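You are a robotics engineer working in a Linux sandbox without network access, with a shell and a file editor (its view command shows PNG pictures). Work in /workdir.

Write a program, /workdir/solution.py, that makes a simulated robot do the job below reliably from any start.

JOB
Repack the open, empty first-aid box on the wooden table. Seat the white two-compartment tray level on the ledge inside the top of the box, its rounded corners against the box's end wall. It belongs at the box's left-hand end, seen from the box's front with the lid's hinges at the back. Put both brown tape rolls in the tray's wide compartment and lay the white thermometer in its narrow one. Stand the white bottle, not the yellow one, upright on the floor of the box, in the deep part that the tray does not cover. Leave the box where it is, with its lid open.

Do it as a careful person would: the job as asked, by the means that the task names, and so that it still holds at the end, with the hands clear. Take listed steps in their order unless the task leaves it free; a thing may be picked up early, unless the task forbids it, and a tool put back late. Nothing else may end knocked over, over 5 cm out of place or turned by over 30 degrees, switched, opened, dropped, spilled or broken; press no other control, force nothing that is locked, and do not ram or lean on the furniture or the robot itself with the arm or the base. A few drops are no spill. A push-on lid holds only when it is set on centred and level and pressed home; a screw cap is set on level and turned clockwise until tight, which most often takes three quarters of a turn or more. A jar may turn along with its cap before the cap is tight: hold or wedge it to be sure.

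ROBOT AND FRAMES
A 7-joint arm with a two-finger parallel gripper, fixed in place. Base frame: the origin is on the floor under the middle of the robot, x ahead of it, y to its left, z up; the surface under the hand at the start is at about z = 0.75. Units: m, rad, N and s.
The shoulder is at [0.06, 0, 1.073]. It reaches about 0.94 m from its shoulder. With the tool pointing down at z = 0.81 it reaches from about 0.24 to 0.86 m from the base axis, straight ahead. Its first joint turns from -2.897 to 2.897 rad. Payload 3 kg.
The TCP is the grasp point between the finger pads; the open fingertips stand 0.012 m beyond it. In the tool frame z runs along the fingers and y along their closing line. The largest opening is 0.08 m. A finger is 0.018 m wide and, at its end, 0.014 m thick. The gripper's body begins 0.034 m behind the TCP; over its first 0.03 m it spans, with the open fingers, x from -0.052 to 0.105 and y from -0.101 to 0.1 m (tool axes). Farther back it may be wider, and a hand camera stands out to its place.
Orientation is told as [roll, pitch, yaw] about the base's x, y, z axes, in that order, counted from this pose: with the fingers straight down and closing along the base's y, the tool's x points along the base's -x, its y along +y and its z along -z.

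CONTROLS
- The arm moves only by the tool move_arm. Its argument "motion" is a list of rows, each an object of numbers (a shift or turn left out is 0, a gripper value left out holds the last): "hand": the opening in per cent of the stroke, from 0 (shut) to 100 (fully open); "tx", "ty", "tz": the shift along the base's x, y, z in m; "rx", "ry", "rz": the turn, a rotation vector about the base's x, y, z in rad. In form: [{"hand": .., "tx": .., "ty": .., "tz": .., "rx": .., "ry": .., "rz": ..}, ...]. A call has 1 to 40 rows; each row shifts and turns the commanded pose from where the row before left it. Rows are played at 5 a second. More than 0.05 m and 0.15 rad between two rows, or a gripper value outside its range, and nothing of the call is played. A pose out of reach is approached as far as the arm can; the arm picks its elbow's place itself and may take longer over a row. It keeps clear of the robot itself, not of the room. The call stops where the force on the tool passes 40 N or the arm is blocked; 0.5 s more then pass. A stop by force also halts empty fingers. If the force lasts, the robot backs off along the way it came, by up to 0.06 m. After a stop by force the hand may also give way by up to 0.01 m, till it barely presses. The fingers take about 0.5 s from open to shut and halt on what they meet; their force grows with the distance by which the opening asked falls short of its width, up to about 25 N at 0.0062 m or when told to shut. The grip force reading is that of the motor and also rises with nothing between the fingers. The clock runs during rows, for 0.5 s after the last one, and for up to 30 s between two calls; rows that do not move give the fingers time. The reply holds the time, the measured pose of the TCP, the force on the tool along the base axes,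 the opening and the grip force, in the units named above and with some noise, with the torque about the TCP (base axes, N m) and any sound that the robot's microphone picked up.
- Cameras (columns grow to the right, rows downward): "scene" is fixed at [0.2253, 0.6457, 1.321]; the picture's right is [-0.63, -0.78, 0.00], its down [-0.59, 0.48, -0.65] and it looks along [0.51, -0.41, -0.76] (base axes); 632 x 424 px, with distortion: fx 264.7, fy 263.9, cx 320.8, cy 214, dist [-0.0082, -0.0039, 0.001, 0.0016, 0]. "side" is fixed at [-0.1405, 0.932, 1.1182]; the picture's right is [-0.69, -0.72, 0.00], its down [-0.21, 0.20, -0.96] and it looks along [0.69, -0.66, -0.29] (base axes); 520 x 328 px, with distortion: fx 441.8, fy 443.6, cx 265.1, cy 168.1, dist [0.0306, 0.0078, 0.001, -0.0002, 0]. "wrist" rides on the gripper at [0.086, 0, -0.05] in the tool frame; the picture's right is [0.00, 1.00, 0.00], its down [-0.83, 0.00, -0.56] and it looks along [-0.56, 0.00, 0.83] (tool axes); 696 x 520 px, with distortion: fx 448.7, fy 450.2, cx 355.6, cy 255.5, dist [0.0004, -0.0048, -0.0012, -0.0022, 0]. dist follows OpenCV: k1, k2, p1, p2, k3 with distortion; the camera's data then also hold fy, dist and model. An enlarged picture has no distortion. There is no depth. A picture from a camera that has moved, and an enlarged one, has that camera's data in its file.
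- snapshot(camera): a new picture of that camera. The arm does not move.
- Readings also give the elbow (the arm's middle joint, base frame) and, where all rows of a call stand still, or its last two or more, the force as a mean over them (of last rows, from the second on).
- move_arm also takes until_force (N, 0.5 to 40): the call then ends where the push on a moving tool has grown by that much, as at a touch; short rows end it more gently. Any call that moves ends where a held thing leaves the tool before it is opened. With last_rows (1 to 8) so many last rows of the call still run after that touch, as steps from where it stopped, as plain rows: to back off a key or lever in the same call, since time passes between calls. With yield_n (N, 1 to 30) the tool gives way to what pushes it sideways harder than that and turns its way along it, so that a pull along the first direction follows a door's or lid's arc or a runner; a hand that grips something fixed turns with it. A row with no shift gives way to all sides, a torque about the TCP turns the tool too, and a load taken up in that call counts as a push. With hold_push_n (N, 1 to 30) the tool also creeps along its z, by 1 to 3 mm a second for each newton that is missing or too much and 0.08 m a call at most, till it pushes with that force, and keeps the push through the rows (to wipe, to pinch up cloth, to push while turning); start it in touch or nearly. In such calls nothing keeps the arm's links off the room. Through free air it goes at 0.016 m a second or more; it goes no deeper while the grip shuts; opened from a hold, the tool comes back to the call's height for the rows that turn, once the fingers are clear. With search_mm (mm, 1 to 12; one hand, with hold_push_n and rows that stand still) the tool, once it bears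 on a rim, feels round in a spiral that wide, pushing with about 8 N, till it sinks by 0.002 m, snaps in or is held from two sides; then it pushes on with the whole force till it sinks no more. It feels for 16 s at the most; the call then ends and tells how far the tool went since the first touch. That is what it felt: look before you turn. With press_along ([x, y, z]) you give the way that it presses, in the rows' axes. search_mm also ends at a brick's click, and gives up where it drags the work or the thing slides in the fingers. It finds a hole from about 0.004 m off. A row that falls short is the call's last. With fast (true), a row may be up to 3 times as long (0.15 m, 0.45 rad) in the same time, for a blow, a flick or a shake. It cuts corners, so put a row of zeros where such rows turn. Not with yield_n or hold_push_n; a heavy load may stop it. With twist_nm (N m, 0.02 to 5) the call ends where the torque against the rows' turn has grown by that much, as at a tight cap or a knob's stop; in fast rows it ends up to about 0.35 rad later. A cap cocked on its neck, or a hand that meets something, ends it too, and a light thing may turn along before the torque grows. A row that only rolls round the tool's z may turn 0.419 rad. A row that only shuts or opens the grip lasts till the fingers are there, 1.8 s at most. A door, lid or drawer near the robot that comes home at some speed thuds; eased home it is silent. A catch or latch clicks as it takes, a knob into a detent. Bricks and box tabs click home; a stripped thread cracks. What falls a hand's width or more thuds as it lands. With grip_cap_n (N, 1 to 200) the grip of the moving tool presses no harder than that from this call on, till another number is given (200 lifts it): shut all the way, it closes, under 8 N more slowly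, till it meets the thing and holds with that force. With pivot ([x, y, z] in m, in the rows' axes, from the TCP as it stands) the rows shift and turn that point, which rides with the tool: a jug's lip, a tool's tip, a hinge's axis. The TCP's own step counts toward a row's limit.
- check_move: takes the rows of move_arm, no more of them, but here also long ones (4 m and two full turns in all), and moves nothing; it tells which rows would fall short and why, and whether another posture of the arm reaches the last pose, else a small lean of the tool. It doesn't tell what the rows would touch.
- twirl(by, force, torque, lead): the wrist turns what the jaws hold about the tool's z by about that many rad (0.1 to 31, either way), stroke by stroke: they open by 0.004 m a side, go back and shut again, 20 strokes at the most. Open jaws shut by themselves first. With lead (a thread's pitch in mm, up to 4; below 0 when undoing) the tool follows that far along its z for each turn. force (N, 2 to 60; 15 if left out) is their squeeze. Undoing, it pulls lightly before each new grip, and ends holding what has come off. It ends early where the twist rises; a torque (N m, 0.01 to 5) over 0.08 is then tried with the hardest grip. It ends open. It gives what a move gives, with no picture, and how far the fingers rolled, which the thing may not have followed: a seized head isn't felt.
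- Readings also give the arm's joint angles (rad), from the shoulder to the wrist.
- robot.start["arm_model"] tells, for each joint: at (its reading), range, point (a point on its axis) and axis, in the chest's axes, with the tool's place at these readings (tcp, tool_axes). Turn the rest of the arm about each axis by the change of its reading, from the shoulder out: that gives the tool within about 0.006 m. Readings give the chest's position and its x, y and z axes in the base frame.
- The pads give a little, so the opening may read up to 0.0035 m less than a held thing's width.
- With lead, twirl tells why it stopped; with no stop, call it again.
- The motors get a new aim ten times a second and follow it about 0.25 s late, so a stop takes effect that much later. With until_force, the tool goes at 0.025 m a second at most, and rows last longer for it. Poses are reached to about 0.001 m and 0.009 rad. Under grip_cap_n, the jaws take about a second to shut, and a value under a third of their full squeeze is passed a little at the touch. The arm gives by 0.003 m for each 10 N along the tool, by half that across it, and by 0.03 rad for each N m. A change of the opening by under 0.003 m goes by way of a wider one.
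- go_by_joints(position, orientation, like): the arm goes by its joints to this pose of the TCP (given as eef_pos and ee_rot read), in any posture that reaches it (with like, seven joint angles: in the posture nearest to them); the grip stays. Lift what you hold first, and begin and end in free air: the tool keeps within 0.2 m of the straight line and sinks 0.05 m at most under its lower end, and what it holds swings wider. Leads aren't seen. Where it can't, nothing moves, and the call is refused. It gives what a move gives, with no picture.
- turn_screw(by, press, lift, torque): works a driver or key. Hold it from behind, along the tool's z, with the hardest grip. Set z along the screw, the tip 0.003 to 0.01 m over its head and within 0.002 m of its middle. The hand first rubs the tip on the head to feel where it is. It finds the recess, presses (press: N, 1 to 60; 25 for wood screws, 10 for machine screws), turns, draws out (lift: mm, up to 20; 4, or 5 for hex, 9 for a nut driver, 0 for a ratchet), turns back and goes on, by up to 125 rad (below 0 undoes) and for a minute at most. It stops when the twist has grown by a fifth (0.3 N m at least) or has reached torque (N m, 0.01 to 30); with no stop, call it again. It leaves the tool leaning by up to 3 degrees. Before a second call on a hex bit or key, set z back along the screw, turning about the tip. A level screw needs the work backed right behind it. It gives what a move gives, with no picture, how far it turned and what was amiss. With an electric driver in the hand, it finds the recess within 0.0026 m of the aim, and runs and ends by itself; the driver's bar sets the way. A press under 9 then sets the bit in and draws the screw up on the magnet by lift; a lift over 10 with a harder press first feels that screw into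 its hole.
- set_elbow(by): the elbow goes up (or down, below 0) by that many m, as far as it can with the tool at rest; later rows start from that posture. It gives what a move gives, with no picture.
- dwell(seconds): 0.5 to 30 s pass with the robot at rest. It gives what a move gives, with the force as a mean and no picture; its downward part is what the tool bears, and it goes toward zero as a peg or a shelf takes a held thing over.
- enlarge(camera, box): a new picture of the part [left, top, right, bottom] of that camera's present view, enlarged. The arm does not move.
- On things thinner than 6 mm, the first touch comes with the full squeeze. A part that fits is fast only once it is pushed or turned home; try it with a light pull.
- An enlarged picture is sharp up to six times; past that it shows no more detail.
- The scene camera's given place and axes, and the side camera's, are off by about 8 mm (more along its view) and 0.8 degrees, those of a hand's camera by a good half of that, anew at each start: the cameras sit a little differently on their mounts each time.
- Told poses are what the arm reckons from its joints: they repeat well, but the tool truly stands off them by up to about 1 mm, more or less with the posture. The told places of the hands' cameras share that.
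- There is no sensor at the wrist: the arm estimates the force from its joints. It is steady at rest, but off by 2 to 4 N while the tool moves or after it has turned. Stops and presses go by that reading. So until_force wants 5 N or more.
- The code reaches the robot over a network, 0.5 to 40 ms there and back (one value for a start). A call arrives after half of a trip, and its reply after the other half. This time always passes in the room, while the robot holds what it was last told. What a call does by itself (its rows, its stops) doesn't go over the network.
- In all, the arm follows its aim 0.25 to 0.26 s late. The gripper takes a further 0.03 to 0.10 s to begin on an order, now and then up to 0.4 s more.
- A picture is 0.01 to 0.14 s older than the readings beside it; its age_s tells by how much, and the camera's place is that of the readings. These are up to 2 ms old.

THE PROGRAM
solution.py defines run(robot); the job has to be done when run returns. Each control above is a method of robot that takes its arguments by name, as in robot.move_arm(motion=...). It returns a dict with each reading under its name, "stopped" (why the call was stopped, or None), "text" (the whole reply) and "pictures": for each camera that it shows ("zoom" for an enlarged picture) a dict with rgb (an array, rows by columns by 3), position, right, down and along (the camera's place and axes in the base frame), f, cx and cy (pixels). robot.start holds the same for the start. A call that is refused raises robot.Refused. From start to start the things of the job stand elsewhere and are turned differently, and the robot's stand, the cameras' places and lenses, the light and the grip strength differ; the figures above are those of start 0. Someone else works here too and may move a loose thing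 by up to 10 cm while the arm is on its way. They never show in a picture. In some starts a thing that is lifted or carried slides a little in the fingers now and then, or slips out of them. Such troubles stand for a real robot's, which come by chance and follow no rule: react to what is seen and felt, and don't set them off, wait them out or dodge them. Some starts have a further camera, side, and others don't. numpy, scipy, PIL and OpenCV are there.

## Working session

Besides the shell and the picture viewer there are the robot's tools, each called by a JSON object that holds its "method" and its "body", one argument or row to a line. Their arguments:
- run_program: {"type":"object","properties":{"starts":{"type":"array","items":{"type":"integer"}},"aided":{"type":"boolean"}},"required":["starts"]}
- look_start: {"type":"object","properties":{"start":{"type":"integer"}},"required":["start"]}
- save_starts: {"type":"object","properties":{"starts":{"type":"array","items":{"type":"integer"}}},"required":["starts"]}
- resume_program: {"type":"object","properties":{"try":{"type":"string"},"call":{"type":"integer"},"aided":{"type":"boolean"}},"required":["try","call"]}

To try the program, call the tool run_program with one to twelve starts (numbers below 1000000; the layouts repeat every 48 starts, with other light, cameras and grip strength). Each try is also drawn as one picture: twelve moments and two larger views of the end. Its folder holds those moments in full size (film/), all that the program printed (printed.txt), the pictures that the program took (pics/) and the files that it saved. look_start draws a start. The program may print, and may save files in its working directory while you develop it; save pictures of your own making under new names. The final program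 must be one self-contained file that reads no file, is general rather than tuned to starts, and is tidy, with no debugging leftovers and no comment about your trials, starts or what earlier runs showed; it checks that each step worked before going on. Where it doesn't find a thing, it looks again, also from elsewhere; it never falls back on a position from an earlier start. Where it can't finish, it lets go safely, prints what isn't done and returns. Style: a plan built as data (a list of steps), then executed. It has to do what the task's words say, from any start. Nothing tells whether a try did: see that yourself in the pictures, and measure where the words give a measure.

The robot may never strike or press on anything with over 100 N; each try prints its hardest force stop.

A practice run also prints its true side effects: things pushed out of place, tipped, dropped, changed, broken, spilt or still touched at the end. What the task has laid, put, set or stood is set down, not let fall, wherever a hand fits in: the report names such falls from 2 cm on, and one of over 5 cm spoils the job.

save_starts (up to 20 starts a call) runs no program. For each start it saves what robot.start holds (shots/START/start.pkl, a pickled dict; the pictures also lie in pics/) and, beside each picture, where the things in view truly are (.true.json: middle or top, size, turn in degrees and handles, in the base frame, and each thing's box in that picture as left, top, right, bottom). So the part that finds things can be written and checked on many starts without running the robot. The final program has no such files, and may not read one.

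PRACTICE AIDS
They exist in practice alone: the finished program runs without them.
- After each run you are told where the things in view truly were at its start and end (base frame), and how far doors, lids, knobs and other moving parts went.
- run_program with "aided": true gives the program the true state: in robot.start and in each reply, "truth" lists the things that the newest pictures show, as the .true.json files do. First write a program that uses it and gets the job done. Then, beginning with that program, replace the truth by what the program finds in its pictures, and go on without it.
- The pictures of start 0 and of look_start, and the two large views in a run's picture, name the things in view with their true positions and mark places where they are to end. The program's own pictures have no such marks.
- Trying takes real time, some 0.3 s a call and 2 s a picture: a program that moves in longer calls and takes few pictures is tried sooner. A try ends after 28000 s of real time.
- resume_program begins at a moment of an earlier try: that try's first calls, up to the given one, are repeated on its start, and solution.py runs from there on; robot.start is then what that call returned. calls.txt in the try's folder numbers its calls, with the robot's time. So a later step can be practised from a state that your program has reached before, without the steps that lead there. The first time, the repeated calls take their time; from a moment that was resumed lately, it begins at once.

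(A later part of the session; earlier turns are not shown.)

```bash
cd /workdir && ls -la src dev && cat src/10_shapes.py src/30_arm.py
```

```text
dev:
total 120
drwxr-xr-x 3 agent agent 4096 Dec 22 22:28 .
drwxr-xr-x 9 agent agent 4096 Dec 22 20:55 ..
drwxr-xr-x 2 agent agent 4096 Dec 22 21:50 __pycache__
-rw-r--r-- 1 agent agent 8250 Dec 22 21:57 aided.py
-rw-r--r-- 1 agent agent 2359 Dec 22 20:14 base.py
-rwxr-xr-x 1 agent agent  198 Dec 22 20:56 build.sh
-rw-r--r-- 1 agent agent 1681 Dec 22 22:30 cal.pkl
-rw-r--r-- 1 agent agent 2245 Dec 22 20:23 cal0.py
-rw-r--r-- 1 agent agent 8634 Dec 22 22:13 captest.py
-rw-r--r-- 1 agent agent 1369 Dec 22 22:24 cols.py
-rw-r--r-- 1 agent agent  176 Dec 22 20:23 he.npy
-rw-r--r-- 1 agent agent 1517 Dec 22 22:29 lib.py
-rw-r--r-- 1 agent agent  947 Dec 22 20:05 mont.py
-rw-r--r-- 1 agent agent  924 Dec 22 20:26 rect.py
-rw-r--r-- 1 agent agent 5249 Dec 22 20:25 shape.py
-rw-r--r-- 1 agent agent 1414 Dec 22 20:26 shape2.py
-rw-r--r-- 1 agent agent  687 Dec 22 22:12 show.py
-rw-r--r-- 1 agent agent  974 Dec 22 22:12 slides.py
-rw-r--r-- 1 agent agent 2371 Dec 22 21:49 spy.py
-rw-r--r-- 1 agent agent  699 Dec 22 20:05 summ.py
-rw-r--r-- 1 agent agent  666 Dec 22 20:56 t.py
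-rw-r--r-- 1 agent agent  812 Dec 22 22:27 t1.py
-rw-r--r-- 1 agent agent 1370 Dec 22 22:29 t2.py
-rw-r--r-- 1 agent agent  432 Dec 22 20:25 x.npy
-rw-r--r-- 1 agent agent  440 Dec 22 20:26 x2.npy

src:
total 56
drwxr-xr-x 2 agent agent  4096 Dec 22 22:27 .
drwxr-xr-x 9 agent agent  4096 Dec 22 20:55 ..
-rw-r--r-- 1 agent agent  7814 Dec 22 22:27 10_shapes.py
-rw-r--r-- 1 agent agent  5972 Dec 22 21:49 30_arm.py
-rw-r--r-- 1 agent agent 11916 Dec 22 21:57 40_planner.py
-rw-r--r-- 1 agent agent 18880 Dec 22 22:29 45_vision.py
"""Repack the first-aid box: seat the tray, fill it, and stand the white bottle beside it.

Things are found with the wrist camera by their colours and outlines, and the camera's seat on
the hand is calibrated on the way. Grips, goals and paths are chosen from candidates by reach and
clearance. Poses are 4 x 4 matrices in the base frame; a thing's frame lies in the middle of its foot.
"""
from dataclasses import dataclass, field
from itertools import product

import cv2
import numpy as np
from scipy.ndimage import map_coordinates
from scipy.optimize import least_squares
from scipy.spatial.transform import Rotation

rad = np.radians
TABLE_Z = 0.75
TOOL_DOWN = np.diag([-1.0, 1.0, -1.0])


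class Setback(Exception):
    """An attempt did not work out; the step may look again and start over."""


# ---------------------------------------------------------------------------------------------
# Poses
# ---------------------------------------------------------------------------------------------

def pose(x=0.0, y=0.0, z=0.0, yaw=0.0, pitch=0.0, roll=0.0):
    result = np.eye(4)
    result[:3, :3] = Rotation.from_euler("xyz", [roll, pitch, yaw]).as_matrix()
    result[:3, 3] = x, y, z
    return result


def hand_pose(point, yaw, lean=0.0):
    """The tool at a point, facing along yaw, its fingertips leaning that way by lean."""
    result = pose(*point, yaw, -lean)
    result[:3, :3] = result[:3, :3] @ TOOL_DOWN
    return result


def twist(vector):
    """A shift and a rotation vector as a pose."""
    result = np.eye(4)
    result[:3, :3] = Rotation.from_rotvec(vector[3:]).as_matrix()
    result[:3, 3] = vector[:3]
    return result


def inverse(poses):
    return np.linalg.inv(poses)


def carry(poses, points):
    """Points, given in the frame of one pose or of many, in the outer frame."""
    return points @ np.swapaxes(poses[..., :3, :3], -1, -2) + poses[..., None, :3, 3]


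def shifted(poses, x=0.0, y=0.0, z=0.0):
    result = poses.copy()
    result[..., :3, 3] += np.stack(np.broadcast_arrays(x, y, z), -1)
    return result


def heading(frame):
    return np.arctan2(frame[1, 0], frame[0, 0])


def tilt(frame):
    return np.arccos(np.clip(frame[2, 2], -1, 1))


def apart(first, second):
    return np.linalg.norm(first[:3, 3] - second[:3, 3])


def turn_between(first, second):
    return Rotation.from_matrix(second[:3, :3] @ first[:3, :3].T).as_rotvec()


def wrapped(angle, middle=0.0):
    return (angle - middle + np.pi) % (2 * np.pi) - np.pi + middle


def unit(vectors):
    return vectors / np.maximum(np.linalg.norm(vectors, axis=-1, keepdims=True), 1e-12)


# ---------------------------------------------------------------------------------------------
# Shapes, each a list of convex point sets
# ---------------------------------------------------------------------------------------------

def rounded(half_x, half_y, z, radius, right_radius=None):
    """A level rectangle with rounded corners; those at +x may have a radius of their own."""
    right = radius if right_radius is None else right_radius
    corners = []
    for k, (sx, sy, r) in enumerate([(1, 1, right), (-1, 1, radius), (-1, -1, radius), (1, -1, right)]):
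        angle = rad(90 * k + np.linspace(0, 90, 7))
        corners.append(np.c_[sx * (half_x - r) + r * np.cos(angle),
                             sy * (half_y - r) + r * np.sin(angle), np.full(7, z)])
    return np.vstack(corners)


def lathe(*profile):
    """Circles about z, from pairs of radius and height."""
    angle = np.linspace(0, 2 * np.pi, 24, endpoint=False)
    return np.vstack([np.c_[r * np.cos(angle), r * np.sin(angle), np.full(24, z)] for r, z in profile])


def block(xs, ys, zs):
    return np.array(list(product(xs, ys, zs)), float)


# The box's x runs to its right and its y to its hinges. The tray's x runs from its rounded end to
# its straight one, so a seated tray has the box's axes. The thermometer's x runs to its tip.
BOX_RIM, BOX_LEDGE, BOX_FLOOR = 0.100, 0.064, 0.003
BOX_OUTER, BOX_OPENING, BOX_WELL = (0.128, 0.088, 0.040), (0.121, 0.081, 0.034), (0.109, 0.067, 0.025)
HINGE_Y, LID_SLOPE = 0.094, rad(17.0)
TRAY_HALF, TRAY_RIM, TRAY_FLOOR, TRAY_WALL = (0.063, 0.078), 0.033, 0.002, 0.002
TRAY_CORNERS, DIVIDER_X, SEAT_X = (0.032, 0.004), 0.019, -0.0535
WIDE_X, NARROW_X = -0.0215, 0.0405
ROLL_RADIUS, ROLL_HEIGHT = 0.0175, 0.025
THERMOMETER_HALF, THERMOMETER_HEIGHT = 0.0098, 0.011
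BOTTLE_RADIUS, BOTTLE_HEIGHT, CAP_RADIUS = 0.021, 0.116, 0.013

SHAPES = {
    "box": [np.vstack([rounded(0.128, 0.088, z, 0.041) for z in (0.092, BOX_RIM)]),
            np.vstack([rounded(0.1203, 0.0805, BOX_LEDGE, 0.031), rounded(0.1225, 0.0825, 0.092, 0.033)]),
            np.vstack([rounded(0.1135, 0.0675, 0.0, 0.029), rounded(0.1145, 0.0765, BOX_LEDGE, 0.025)]),
            block((-0.030, 0.030), (-0.093, -0.086), (0.090, 0.095))],
    "tray": [np.vstack([rounded(0.0622, 0.0772, 0.0, 0.0312, 0.003),
                        rounded(*TRAY_HALF, TRAY_RIM, *TRAY_CORNERS)])],
    "roll": [lathe((ROLL_RADIUS, 0.0), (ROLL_RADIUS, ROLL_HEIGHT - 0.001), (0.016, ROLL_HEIGHT))],
    "thermometer": [np.vstack([block((-0.062, 0.002), (-0.0098, 0.0098), (0.0015, 0.0095)),
                               block((-0.064, 0.002), (-0.008, 0.008), (0.0, THERMOMETER_HEIGHT)),
                               block((0.026,), (-0.0042, 0.0042), (0.002, 0.009))]),
                    np.vstack([block((0.026,), (-0.003, 0.003), (0.0025, 0.0085)),
                               block((0.052,), (-0.002, 0.002), (0.0035, 0.0075)),
                               block((0.064,), (-0.0014, 0.0014), (0.004, 0.007))])],
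    "bottle": [lathe((0.019, 0.0), (BOTTLE_RADIUS, 0.003), (BOTTLE_RADIUS, 0.068), (0.019, 0.079),
                     (0.0155, 0.088), (0.011, 0.097)),
               lathe((CAP_RADIUS, 0.098), (CAP_RADIUS, BOTTLE_HEIGHT))],
    "yellow bottle": [lathe((0.024, 0.0), (0.024, 0.1))],
}


@dataclass(eq=False)
class Thing:
    kind: str
    pose: np.ndarray

    @property
    def parts(self):
        return [carry(self.pose, part) for part in SHAPES[self.kind]]

    @property
    def points(self):
        return np.vstack(self.parts)

    @property
    def middle(self):
        local = np.vstack(SHAPES[self.kind])
        return carry(self.pose, (local.min(0) + local.max(0))[None] / 2)[0]


def hand_points(opening):
    """Points on the hand's lower side in the tool frame, and the room that each of them needs."""
    across = np.linspace(-0.009, 0.009, 5)
    outer = [(0.0, 0.012), (0.0035, 0.012), (0.007, 0.012), (0.0105, 0.012), (0.014, 0.012), (0.0, 0.002),
             (0.014, 0.002), (0.0, -0.008), (0.0145, -0.008), (0.018, -0.012), (0.0215, -0.016),
             (0.026, -0.022), (0.026, -0.030)]
    fingers = [(x, side * (opening / 2 + y), z) for x in across for side in (-1, 1) for y, z in outer]
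    wings = np.linspace(-0.101, 0.101, 21)
    body = np.vstack([
        block((-0.019, 0.0, 0.019), wings, (-0.034,)),
        block((-0.024, 0.024), wings[::2], (-0.07, -0.11)),
        block((-0.052, -0.04), (-0.016, 0.0, 0.016), (-0.040, -0.075)),
        [(x, y, z) for x, z in ((0.075, -0.064), (0.086, -0.054), (0.097, -0.046), (0.111, -0.066))
         for y in (-0.015, 0.0, 0.015)],
        [(0.04, 0.0, -0.084), (0.06, 0.0, -0.075)],
        lathe((0.046, -0.105), (0.055, -0.17), (0.06, -0.24))[::2]])
    return np.vstack([fingers, body]), np.r_[np.full(len(fingers), 0.002), np.full(len(body), 0.006)]



def finger_parts(opening):
    """Both fingers in the tool frame."""
    pieces = (((0.0, 0.014), (-0.008, 0.012)), ((0.002, 0.026), (-0.034, -0.022)))
    tip, root = (block((-0.0095, 0.0095), opening / 2 + np.array(ys), zs) for ys, zs in pieces)
    return [part * [1, side, 1] for part in (tip, np.vstack([tip[tip[:, 2] < 0], root])) for side in (-1, 1)]


# ---------------------------------------------------------------------------------------------
# The arm
# ---------------------------------------------------------------------------------------------

STROKE = 0.08
ROW_SHIFT, ROW_TURN, ROWS_PER_CALL = 0.04, 0.13, 40
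STRAIGHT_ELBOW, FOREARM_KINK = 0.467, 0.212
TOUCH_N = 7.0


class Arm:
    """Moves the tool by poses, and knows which poses are in easy reach with the elbow up."""

    def __init__(self, robot):
        self.robot = robot
        self.reading = robot.start
        model = robot.start["arm_model"]
        joints = np.array(model["point"])
        tool_z = np.array(model["tool_axes"])[2]
        self.shoulder = joints[1] + robot.start["chest position"]
        self.upper = np.linalg.norm(joints[3] - joints[1])
        self.fore = np.linalg.norm(joints[4] - joints[3])
        self.tool_length = (model["tcp"] - joints[4]) @ tool_z
        self.tool_offset = np.linalg.norm(np.cross(model["tcp"] - joints[4], tool_z))
        self.roll_range = model["range"][6]
        self.aim = self.pose
        self.opening = STROKE

    @property
    def pose(self):
        result = pose(*self.reading["eef_pos"], *self.reading["ee_rot"][::-1])
        result[:3, :3] = result[:3, :3] @ TOOL_DOWN
        return result

    @property
    def width(self):
        return self.reading["grip_width"]

    def bearing(self, point):
        return np.arctan2(point[..., 1] - self.shoulder[1], point[..., 0] - self.shoulder[0])

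    def radius(self, point):
        return np.linalg.norm(point[..., :2] - self.shoulder[:2], axis=-1)

    def point_at(self, bearing, radius, z):
        return np.r_[self.shoulder[:2] + radius * np.array([np.cos(bearing), np.sin(bearing)]), z]

    def slack(self, poses):
        """How far, in rad, the joints stay from an awkward posture; negative is out of reach."""
        along = poses[..., :3, 2]
        flange = poses[..., :3, 3] - self.tool_length * along - self.shoulder
        forearm = unit(flange * [1, 1, 0])
        for _ in range(8):
            offset = unit(forearm - along * np.sum(forearm * along, -1, keepdims=True))
            wrist = flange - self.tool_offset * offset
            span, out = np.linalg.norm(wrist, axis=-1), np.linalg.norm(wrist[..., :2], axis=-1)
            cosine = (span ** 2 - self.upper ** 2 - self.fore ** 2) / (2 * self.upper * self.fore)
            bend = np.arccos(np.clip(cosine, -1, 1))
            pitch = (np.arctan2(wrist[..., 2], out) - FOREARM_KINK
                     - np.arctan2(self.upper * np.sin(bend), self.fore + self.upper * np.cos(bend)))
            forearm = unit(wrist * [1, 1, 0]) * np.cos(pitch)[..., None] + np.sin(pitch)[..., None] * [0, 0, 1]
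        elbow = STRAIGHT_ELBOW + bend - 10 * np.maximum(cosine - 1, 0)
        wrist_bend = np.arccos(np.clip(np.sum(forearm * along, -1), -1, 1))
        outward = np.sum(unit(np.cross(offset, along)) * unit(np.cross([0, 0, 1], wrist)), -1)
        roll = wrapped(np.arctan2(np.sum(offset * poses[..., :3, 1], -1), -np.sum(offset * poses[..., :3, 0], -1)),
                       np.mean(self.roll_range))
        return np.min([elbow - 0.72, 2.97 - elbow, wrist_bend - 0.25, outward - 0.2, 5 * (out - 0.14),
                       roll - self.roll_range[0] - 0.15, self.roll_range[1] - 0.15 - roll], axis=0)

    def play(self, rows, **options):
        """Play rows; True if all of them were played in full."""
        for first in range(0, len(rows), ROWS_PER_CALL):
            self.reading = self.robot.move_arm(motion=rows[first:first + ROWS_PER_CALL], **options)
            if self.reading["stopped"] or "out of reach" in self.reading["text"]:
                self.aim = self.pose
                return False
        return True

    def follow(self, path, row_shift=ROW_SHIFT, opening=None, **options):
        """Go through the poses of a path; True if the tool got to its end."""
        rows = []
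        for target in path:
            step = np.r_[target[:3, 3] - self.aim[:3, 3], turn_between(self.aim, target)]
            count = int(np.ceil(max(np.linalg.norm(step[:3]) / row_shift, np.linalg.norm(step[3:]) / ROW_TURN, 1e-6)))
            rows += [dict(zip(("tx", "ty", "tz", "rx", "ry", "rz"), (step / count).tolist())) for _ in range(count)]
            self.aim = target
        if opening is not None:
            self.opening = opening
            rows[0]["hand"] = 100 * opening / STROKE
        return self.play(rows, **options) and apart(self.pose, path[-1]) < 0.008

    def go(self, *path, **options):
        if not self.follow(path, **options):
            raise Setback(f"the arm was held up ({self.reading['stopped'] or 'out of reach'})")

    def settle(self, target, tolerance=0.0007):
        """Go to a pose, and take out what the arm falls short by."""
        self.go(target, row_shift=0.02)
        for _ in range(3):
            if apart(self.pose, target) < tolerance and np.linalg.norm(turn_between(self.pose, target)) < 0.005:
                break
            self.aim = self.pose
            self.go(target)

    def feel_down(self, target, force=TOUCH_N):
        """Go gently to a pose; returns how far above it a touch ended the move."""
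        self.follow([target], row_shift=0.005, until_force=force)
        return self.pose[2, 3] - target[2, 3]

    def grip(self, opening, rows=1):
        self.opening = opening
        self.play([{"hand": 100 * opening / STROKE}] * rows)

    def rest(self, seconds=0.5):
        self.reading = self.robot.dwell(seconds=seconds)

    def raise_elbow(self):
        """Bring the elbow back over the line from shoulder to wrist where it has drifted aside."""
        elbow = np.array(self.reading["elbow"]) - self.shoulder
        wrist = self.pose[:3, 3] - self.tool_length * self.pose[:3, 2] - self.shoulder
        if abs(elbow @ unit(np.cross([0, 0, 1], wrist))) > 0.07:
            self.reading = self.robot.set_elbow(by=0.3)
            self.aim = self.pose
```

```bash
cd /workdir && cat src/40_planner.py
```

```text
# ---------------------------------------------------------------------------------------------
# Room: what is in the hand's way, as distances to things that reach down to the table
# ---------------------------------------------------------------------------------------------

CLUTTER_HEIGHT = 0.03
NORMALS = np.array([(np.cos(a) * np.cos(e), np.sin(a) * np.cos(e), np.sin(e))
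                    for e, count in ((0, 24), (rad(25), 12), (rad(90), 1))
                    for a in np.linspace(0, 2 * np.pi, count, endpoint=False)], np.float32)


def outside_rounded(points, half_x, half_y, radius):
    """Signed level distance to a rounded rectangle."""
    dx, dy = abs(points[:, 0]) - half_x + radius, abs(points[:, 1]) - half_y + radius
    return np.hypot(np.maximum(dx, 0), np.maximum(dy, 0)) + np.minimum(np.maximum(dx, dy), 0) - radius


def box_distance(points):
    z = points[:, 2]
    lug = outside_rounded(points - [0, -0.088, 0], 0.031, 0.006, 0.001)
    outer = np.minimum(outside_rounded(points, *BOX_OUTER), lug)
    wall = np.max([outer, -outside_rounded(points, *BOX_OPENING), z - BOX_RIM], 0)
    ledge = np.max([outer, -outside_rounded(points, *BOX_WELL), z - BOX_LEDGE], 0)
    lid = (HINGE_Y - points[:, 1]) * np.cos(LID_SLOPE) + np.clip(z - BOX_RIM, 0, 0.17) * np.sin(LID_SLOPE)
    return np.min([wall, ledge, np.maximum(outer, z - BOX_FLOOR), lid], 0)


def tray_distance(points):
    outer = outside_rounded(points, *TRAY_HALF, np.where(points[:, 0] < 0, *TRAY_CORNERS))
    wall = np.minimum(-outer - TRAY_WALL, abs(points[:, 0] - DIVIDER_X) - TRAY_WALL / 2)
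    return np.maximum(outer, np.minimum(np.maximum(wall, points[:, 2] - TRAY_RIM), points[:, 2] - TRAY_FLOOR))


def thing_distance(thing, points):
    if thing.kind == "box":
        return box_distance(carry(inverse(thing.pose), points))
    if thing.kind == "tray" and tilt(thing.pose) < rad(30):
        return tray_distance(carry(inverse(thing.pose), points))
    result = np.full(len(points), 0.1)
    near = np.linalg.norm(points[:, :2] - thing.middle[:2], axis=1) < 0.17
    heights = points[near].astype(np.float32) @ NORMALS.T
    for part in thing.parts:
        result[near] = np.minimum(result[near], (heights - (part @ NORMALS.T).max(0)).max(1))
    return result


class Room:
    def __init__(self, things, clutter=None):
        self.things, self.clutter = things, clutter

    def distance(self, points):
        result = np.full(len(points), 0.1)
        for thing in self.things:
            result = np.minimum(result, thing_distance(thing, points))
        if self.clutter is not None:
            result = np.minimum(result, np.maximum(self.clutter(points), points[:, 2] - TABLE_Z - CLUTTER_HEIGHT))
        return result

    def spare(self, poses, points, needs=0.0):
        """The least room to spare of the points, in each of the poses."""
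        result = [(self.distance(carry(chunk, points).reshape(-1, 3)).reshape(len(chunk), -1) - needs).min(1)
                  for chunk in np.array_split(poses, len(poses) // 100 + 1) if len(chunk)]
        return np.concatenate(result) if result else np.zeros(0)


# ---------------------------------------------------------------------------------------------
# Paths
# ---------------------------------------------------------------------------------------------

TURNING_RADIUS = 0.6


def swing(arm, start, end):
    """Poses from start to end that go round the shoulder and roll the wrist the way it can go."""
    def polar(frame):
        point = frame[:3, 3]
        lean = Rotation.align_vectors([frame[:3, 2]], [[0, 0, -1]])[0]
        yaw = heading(lean.inv().as_matrix() @ frame[:3, :3] @ TOOL_DOWN)
        own_lean = Rotation.from_euler("z", -yaw).apply(lean.as_rotvec())
        return np.r_[arm.bearing(point), arm.radius(point), point[2],
                     wrapped(yaw - arm.bearing(point), -np.mean(arm.roll_range)), own_lean]

    def framed(state):
        result = pose(*arm.point_at(*state[:3]), state[0] + state[3]) @ twist(np.r_[0, 0, 0, state[4:]])
        result[:3, :3] = result[:3, :3] @ TOOL_DOWN
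        return result

    first, last = polar(start), polar(end)
    last[0] = wrapped(last[0], first[0])
    states = [first, last]
    if abs(last[0] - first[0]) > 0.2 or abs(last[3] - first[3]) > 0.5:
        states[1:1] = [np.r_[s[0], min(s[1], TURNING_RADIUS), s[2:]] for s in (first, last)]
    path = []
    for a, b in zip(states, states[1:]):
        d = b - a
        length = np.linalg.norm([d[0] * max(a[1], b[1]), d[1], d[2]])
        count = int(np.ceil(max(length / 0.035, np.hypot(d[0] + d[3], np.linalg.norm(d[4:])) / 0.12)))
        path += [a + d * k / count for k in range(count)]
    return np.array([start] + [framed(state) for state in path[1:]] + [end])


def lifted(room, path, body, margin):
    """The path, raised where the points of body would not pass over everything."""
    lift = np.zeros(len(path))
    tight = np.ones(len(path), bool)
    while tight.any():
        tight[tight] = room.spare(shifted(path[tight], z=lift[tight]), body) < margin
        tight &= path[:, 2, 3] + lift < TABLE_Z + 0.3
        lift[tight] += 0.01
    along = np.r_[0, np.cumsum(np.linalg.norm(np.diff(path[:, :2, 3], axis=0), axis=1))]
    needed = np.where(lift > 0, path[:, 2, 3] + lift, 0)
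    ramps = np.max(needed - 0.7 * np.maximum(abs(along - along[:, None]) - 0.04, 0), 1)
    return shifted(path, z=np.maximum(ramps - path[:, 2, 3], 0))


def eased(arm, path):
    """The path, with the poses that are awkward to reach moved toward the shoulder or away from it."""
    offsets = np.array(sorted(np.arange(-0.25, 0.2501, 0.01), key=abs))
    path = path.copy()
    for k in range(1, len(path) - 1):
        bearing, radius = arm.bearing(path[k, :3, 3]), arm.radius(path[k, :3, 3])
        usable = offsets[radius + offsets <= max(radius, TURNING_RADIUS + 0.05) + 1e-6]
        options = shifted(np.repeat(path[k:k + 1], len(usable), 0), usable * np.cos(bearing), usable * np.sin(bearing))
        path[k] = options[np.argmax(np.minimum(arm.slack(options), -0.03))]
    return path


def route(arm, room, end, body, margin=0.02):
    """A path to a pose that is in reach all the way and keeps the points of body clear."""
    path = lifted(room, swing(arm, arm.aim, end), body, margin)
    path = lifted(room, eased(arm, path), body, margin)
    if room.spare(path[1:-1], body).min(initial=1) < 0:
        raise Setback("no clear way")
    rises, sinks = apart(path[0], arm.aim) > 0.001, apart(path[-1], end) > 0.001
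    return [path[0]] * 2 * int(rises) + list(path[1:]) + [path[-1], end] * int(sinks)


# ---------------------------------------------------------------------------------------------
# Grips
# ---------------------------------------------------------------------------------------------

@dataclass
class Choices:
    poses: np.ndarray
    costs: np.ndarray


@dataclass
class Grips(Choices):
    """Poses of the tool in a thing's frame, with the thing's width there and the openings to use."""
    width: float
    opening: float
    release: float


def unzipped(options):
    return np.array([o[0] for o in options]).reshape(-1, 4, 4), np.array([o[1] for o in options], float)


def spins(frame, cost=0.0):
    """The poses of a round thing that look the same."""
    return [(frame @ pose(yaw=rad(yaw)), cost) for yaw in range(0, 360, 15)]


def tray_grips(any_wall=False):
    """On the divider or the straight wall; the other walls do only where the tray stays outside the box."""
    walls = [(DIVIDER_X, 0.0, 90, 0.0), (TRAY_HALF[0] - 0.001, 0.0, 90, 1.0)]
    if any_wall:
        walls += [(0.001 - TRAY_HALF[0], 0.0, 90, 1.0)] + [(-0.008, s * (TRAY_HALF[1] - 0.001), 0, 1.5) for s in (-1, 1)]
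    options = []
    for (x, y, yaw, cost), offset, flip, lean in product(
            walls, np.arange(-0.05, 0.051, 0.01), (0, 180), (-16, -8, 0, 8, 16)):
        if abs(offset) <= (0.051 if x > 0 else 0.031 if yaw else 0.011):
            point = (x, offset, 0.024) if yaw else (x + offset, y, 0.024)
            options.append((hand_pose(point, rad(yaw + flip), rad(lean)), cost + 20 * abs(offset) + abs(lean) / 16))
    return Grips(*unzipped(options), TRAY_WALL, 0.022, 0.010)


def upright_grips(height, leans, *widths):
    return Grips(*unzipped([(hand_pose((0, 0, height), 0, rad(lean)), abs(lean) / 16) for lean in leans]), *widths)


def roll_grips():
    return upright_grips(0.023, range(-24, 25, 8), 2 * ROLL_RADIUS, 0.054, 0.040)


def bottle_grips():
    return upright_grips(0.108, range(-30, 31, 6), 2 * CAP_RADIUS, 0.05, 0.04)


def thermometer_grips():
    options = []
    for x, flip, lean in product((-0.052, -0.04, -0.025, -0.01), (0, 180), (-24, -15, -8, 0, 8, 15, 24)):
        height = 0.0025 + 0.012 * np.cos(rad(lean)) + 0.009 * np.sin(rad(abs(lean)))
        options.append((hand_pose((x, 0, height), rad(flip), rad(lean)), 60 * (x + 0.052) + abs(lean) / 16))
    return Grips(*unzipped(options), 2 * THERMOMETER_HALF, 0.036, 0.027)


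# ---------------------------------------------------------------------------------------------
# Goals
# ---------------------------------------------------------------------------------------------

def seat_goals(box):
    return Choices(*unzipped([(box.pose @ pose(SEAT_X, 0, BOX_LEDGE), 0.0)]))


def roll_goals(tray, other=None):
    """Places along the middle of the wide compartment; the first roll leaves room in front for the second."""
    options = []
    for y in np.arange(-0.048, 0.0481, 0.006):
        goal = tray.pose @ pose(WIDE_X, y, TRAY_FLOOR)
        if other is None:
            options += spins(goal, 120 * abs(y - 0.018))
        else:
            gap = np.linalg.norm(goal[:2, 3] - other.middle[:2]) - 2 * ROLL_RADIUS
            options += spins(goal, 2 * np.exp(-gap / 0.005) + 10 * abs(y)) if gap > 0.002 else []
    return Choices(*unzipped(options))


def thermometer_goals(tray):
    """The fingers do not fit into the narrow compartment, so the tip is put down and the held end stays above."""
    options = []
    for yaw, slope, gap in product((-90, 90), (0, 8, 12, 15, 18, 21), (0.0, 0.003, 0.007, 0.012, 0.02, 0.03)):
        goal = pose(NARROW_X, 0, 0, rad(yaw), rad(slope))
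        rise = TRAY_FLOOR + gap - carry(goal, np.vstack(SHAPES["thermometer"]))[:, 2].min()
        options.append((tray.pose @ shifted(goal, z=rise), 200 * rise + 100 * gap))
    return Choices(*unzipped(options))


def bottle_goals(box):
    options = []
    for x, y in product((0.046, 0.058, 0.068), (-0.028, -0.014, 0.0)):
        options += spins(box.pose @ pose(x, y, BOX_FLOOR), 30 * np.hypot(x - 0.058, y))
    return Choices(*unzipped(options))


# ---------------------------------------------------------------------------------------------
# Choosing
# ---------------------------------------------------------------------------------------------

def pose_costs(arm, room, poses, opening, rise):
    """What speaks against coming down to each pose of the tool; infinite without reach or room."""
    slack = np.minimum(arm.slack(poses), arm.slack(shifted(poses, z=rise)))
    spare = np.where(slack > 0, 0.1, -1.0)
    for height in np.linspace(0, rise, 4):
        usable = spare > 0
        spare[usable] = np.minimum(spare[usable], room.spare(shifted(poses[usable], z=height), *hand_points(opening)))
    return np.where(spare > 0, 2 * np.exp(-abs(slack) / 0.15) + 3 * np.exp(-abs(spare) / 0.004), np.inf)


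def best_ends(arm, room, ends, grips, opening, rise, turn_cost=0.0):
    """For each grip, the best of a thing's poses at one end of its way, and what that costs."""
    poses = (ends.poses[None] @ grips[:, None]).reshape(-1, 4, 4)
    turns = np.linalg.norm(poses[:, :3, :3] - arm.aim[:3, :3], axis=(1, 2))
    costs = (pose_costs(arm, room, poses, opening, rise) + turn_cost * turns).reshape(len(grips), -1) + ends.costs
    return ends.poses[costs.argmin(1)], costs.min(1)
```

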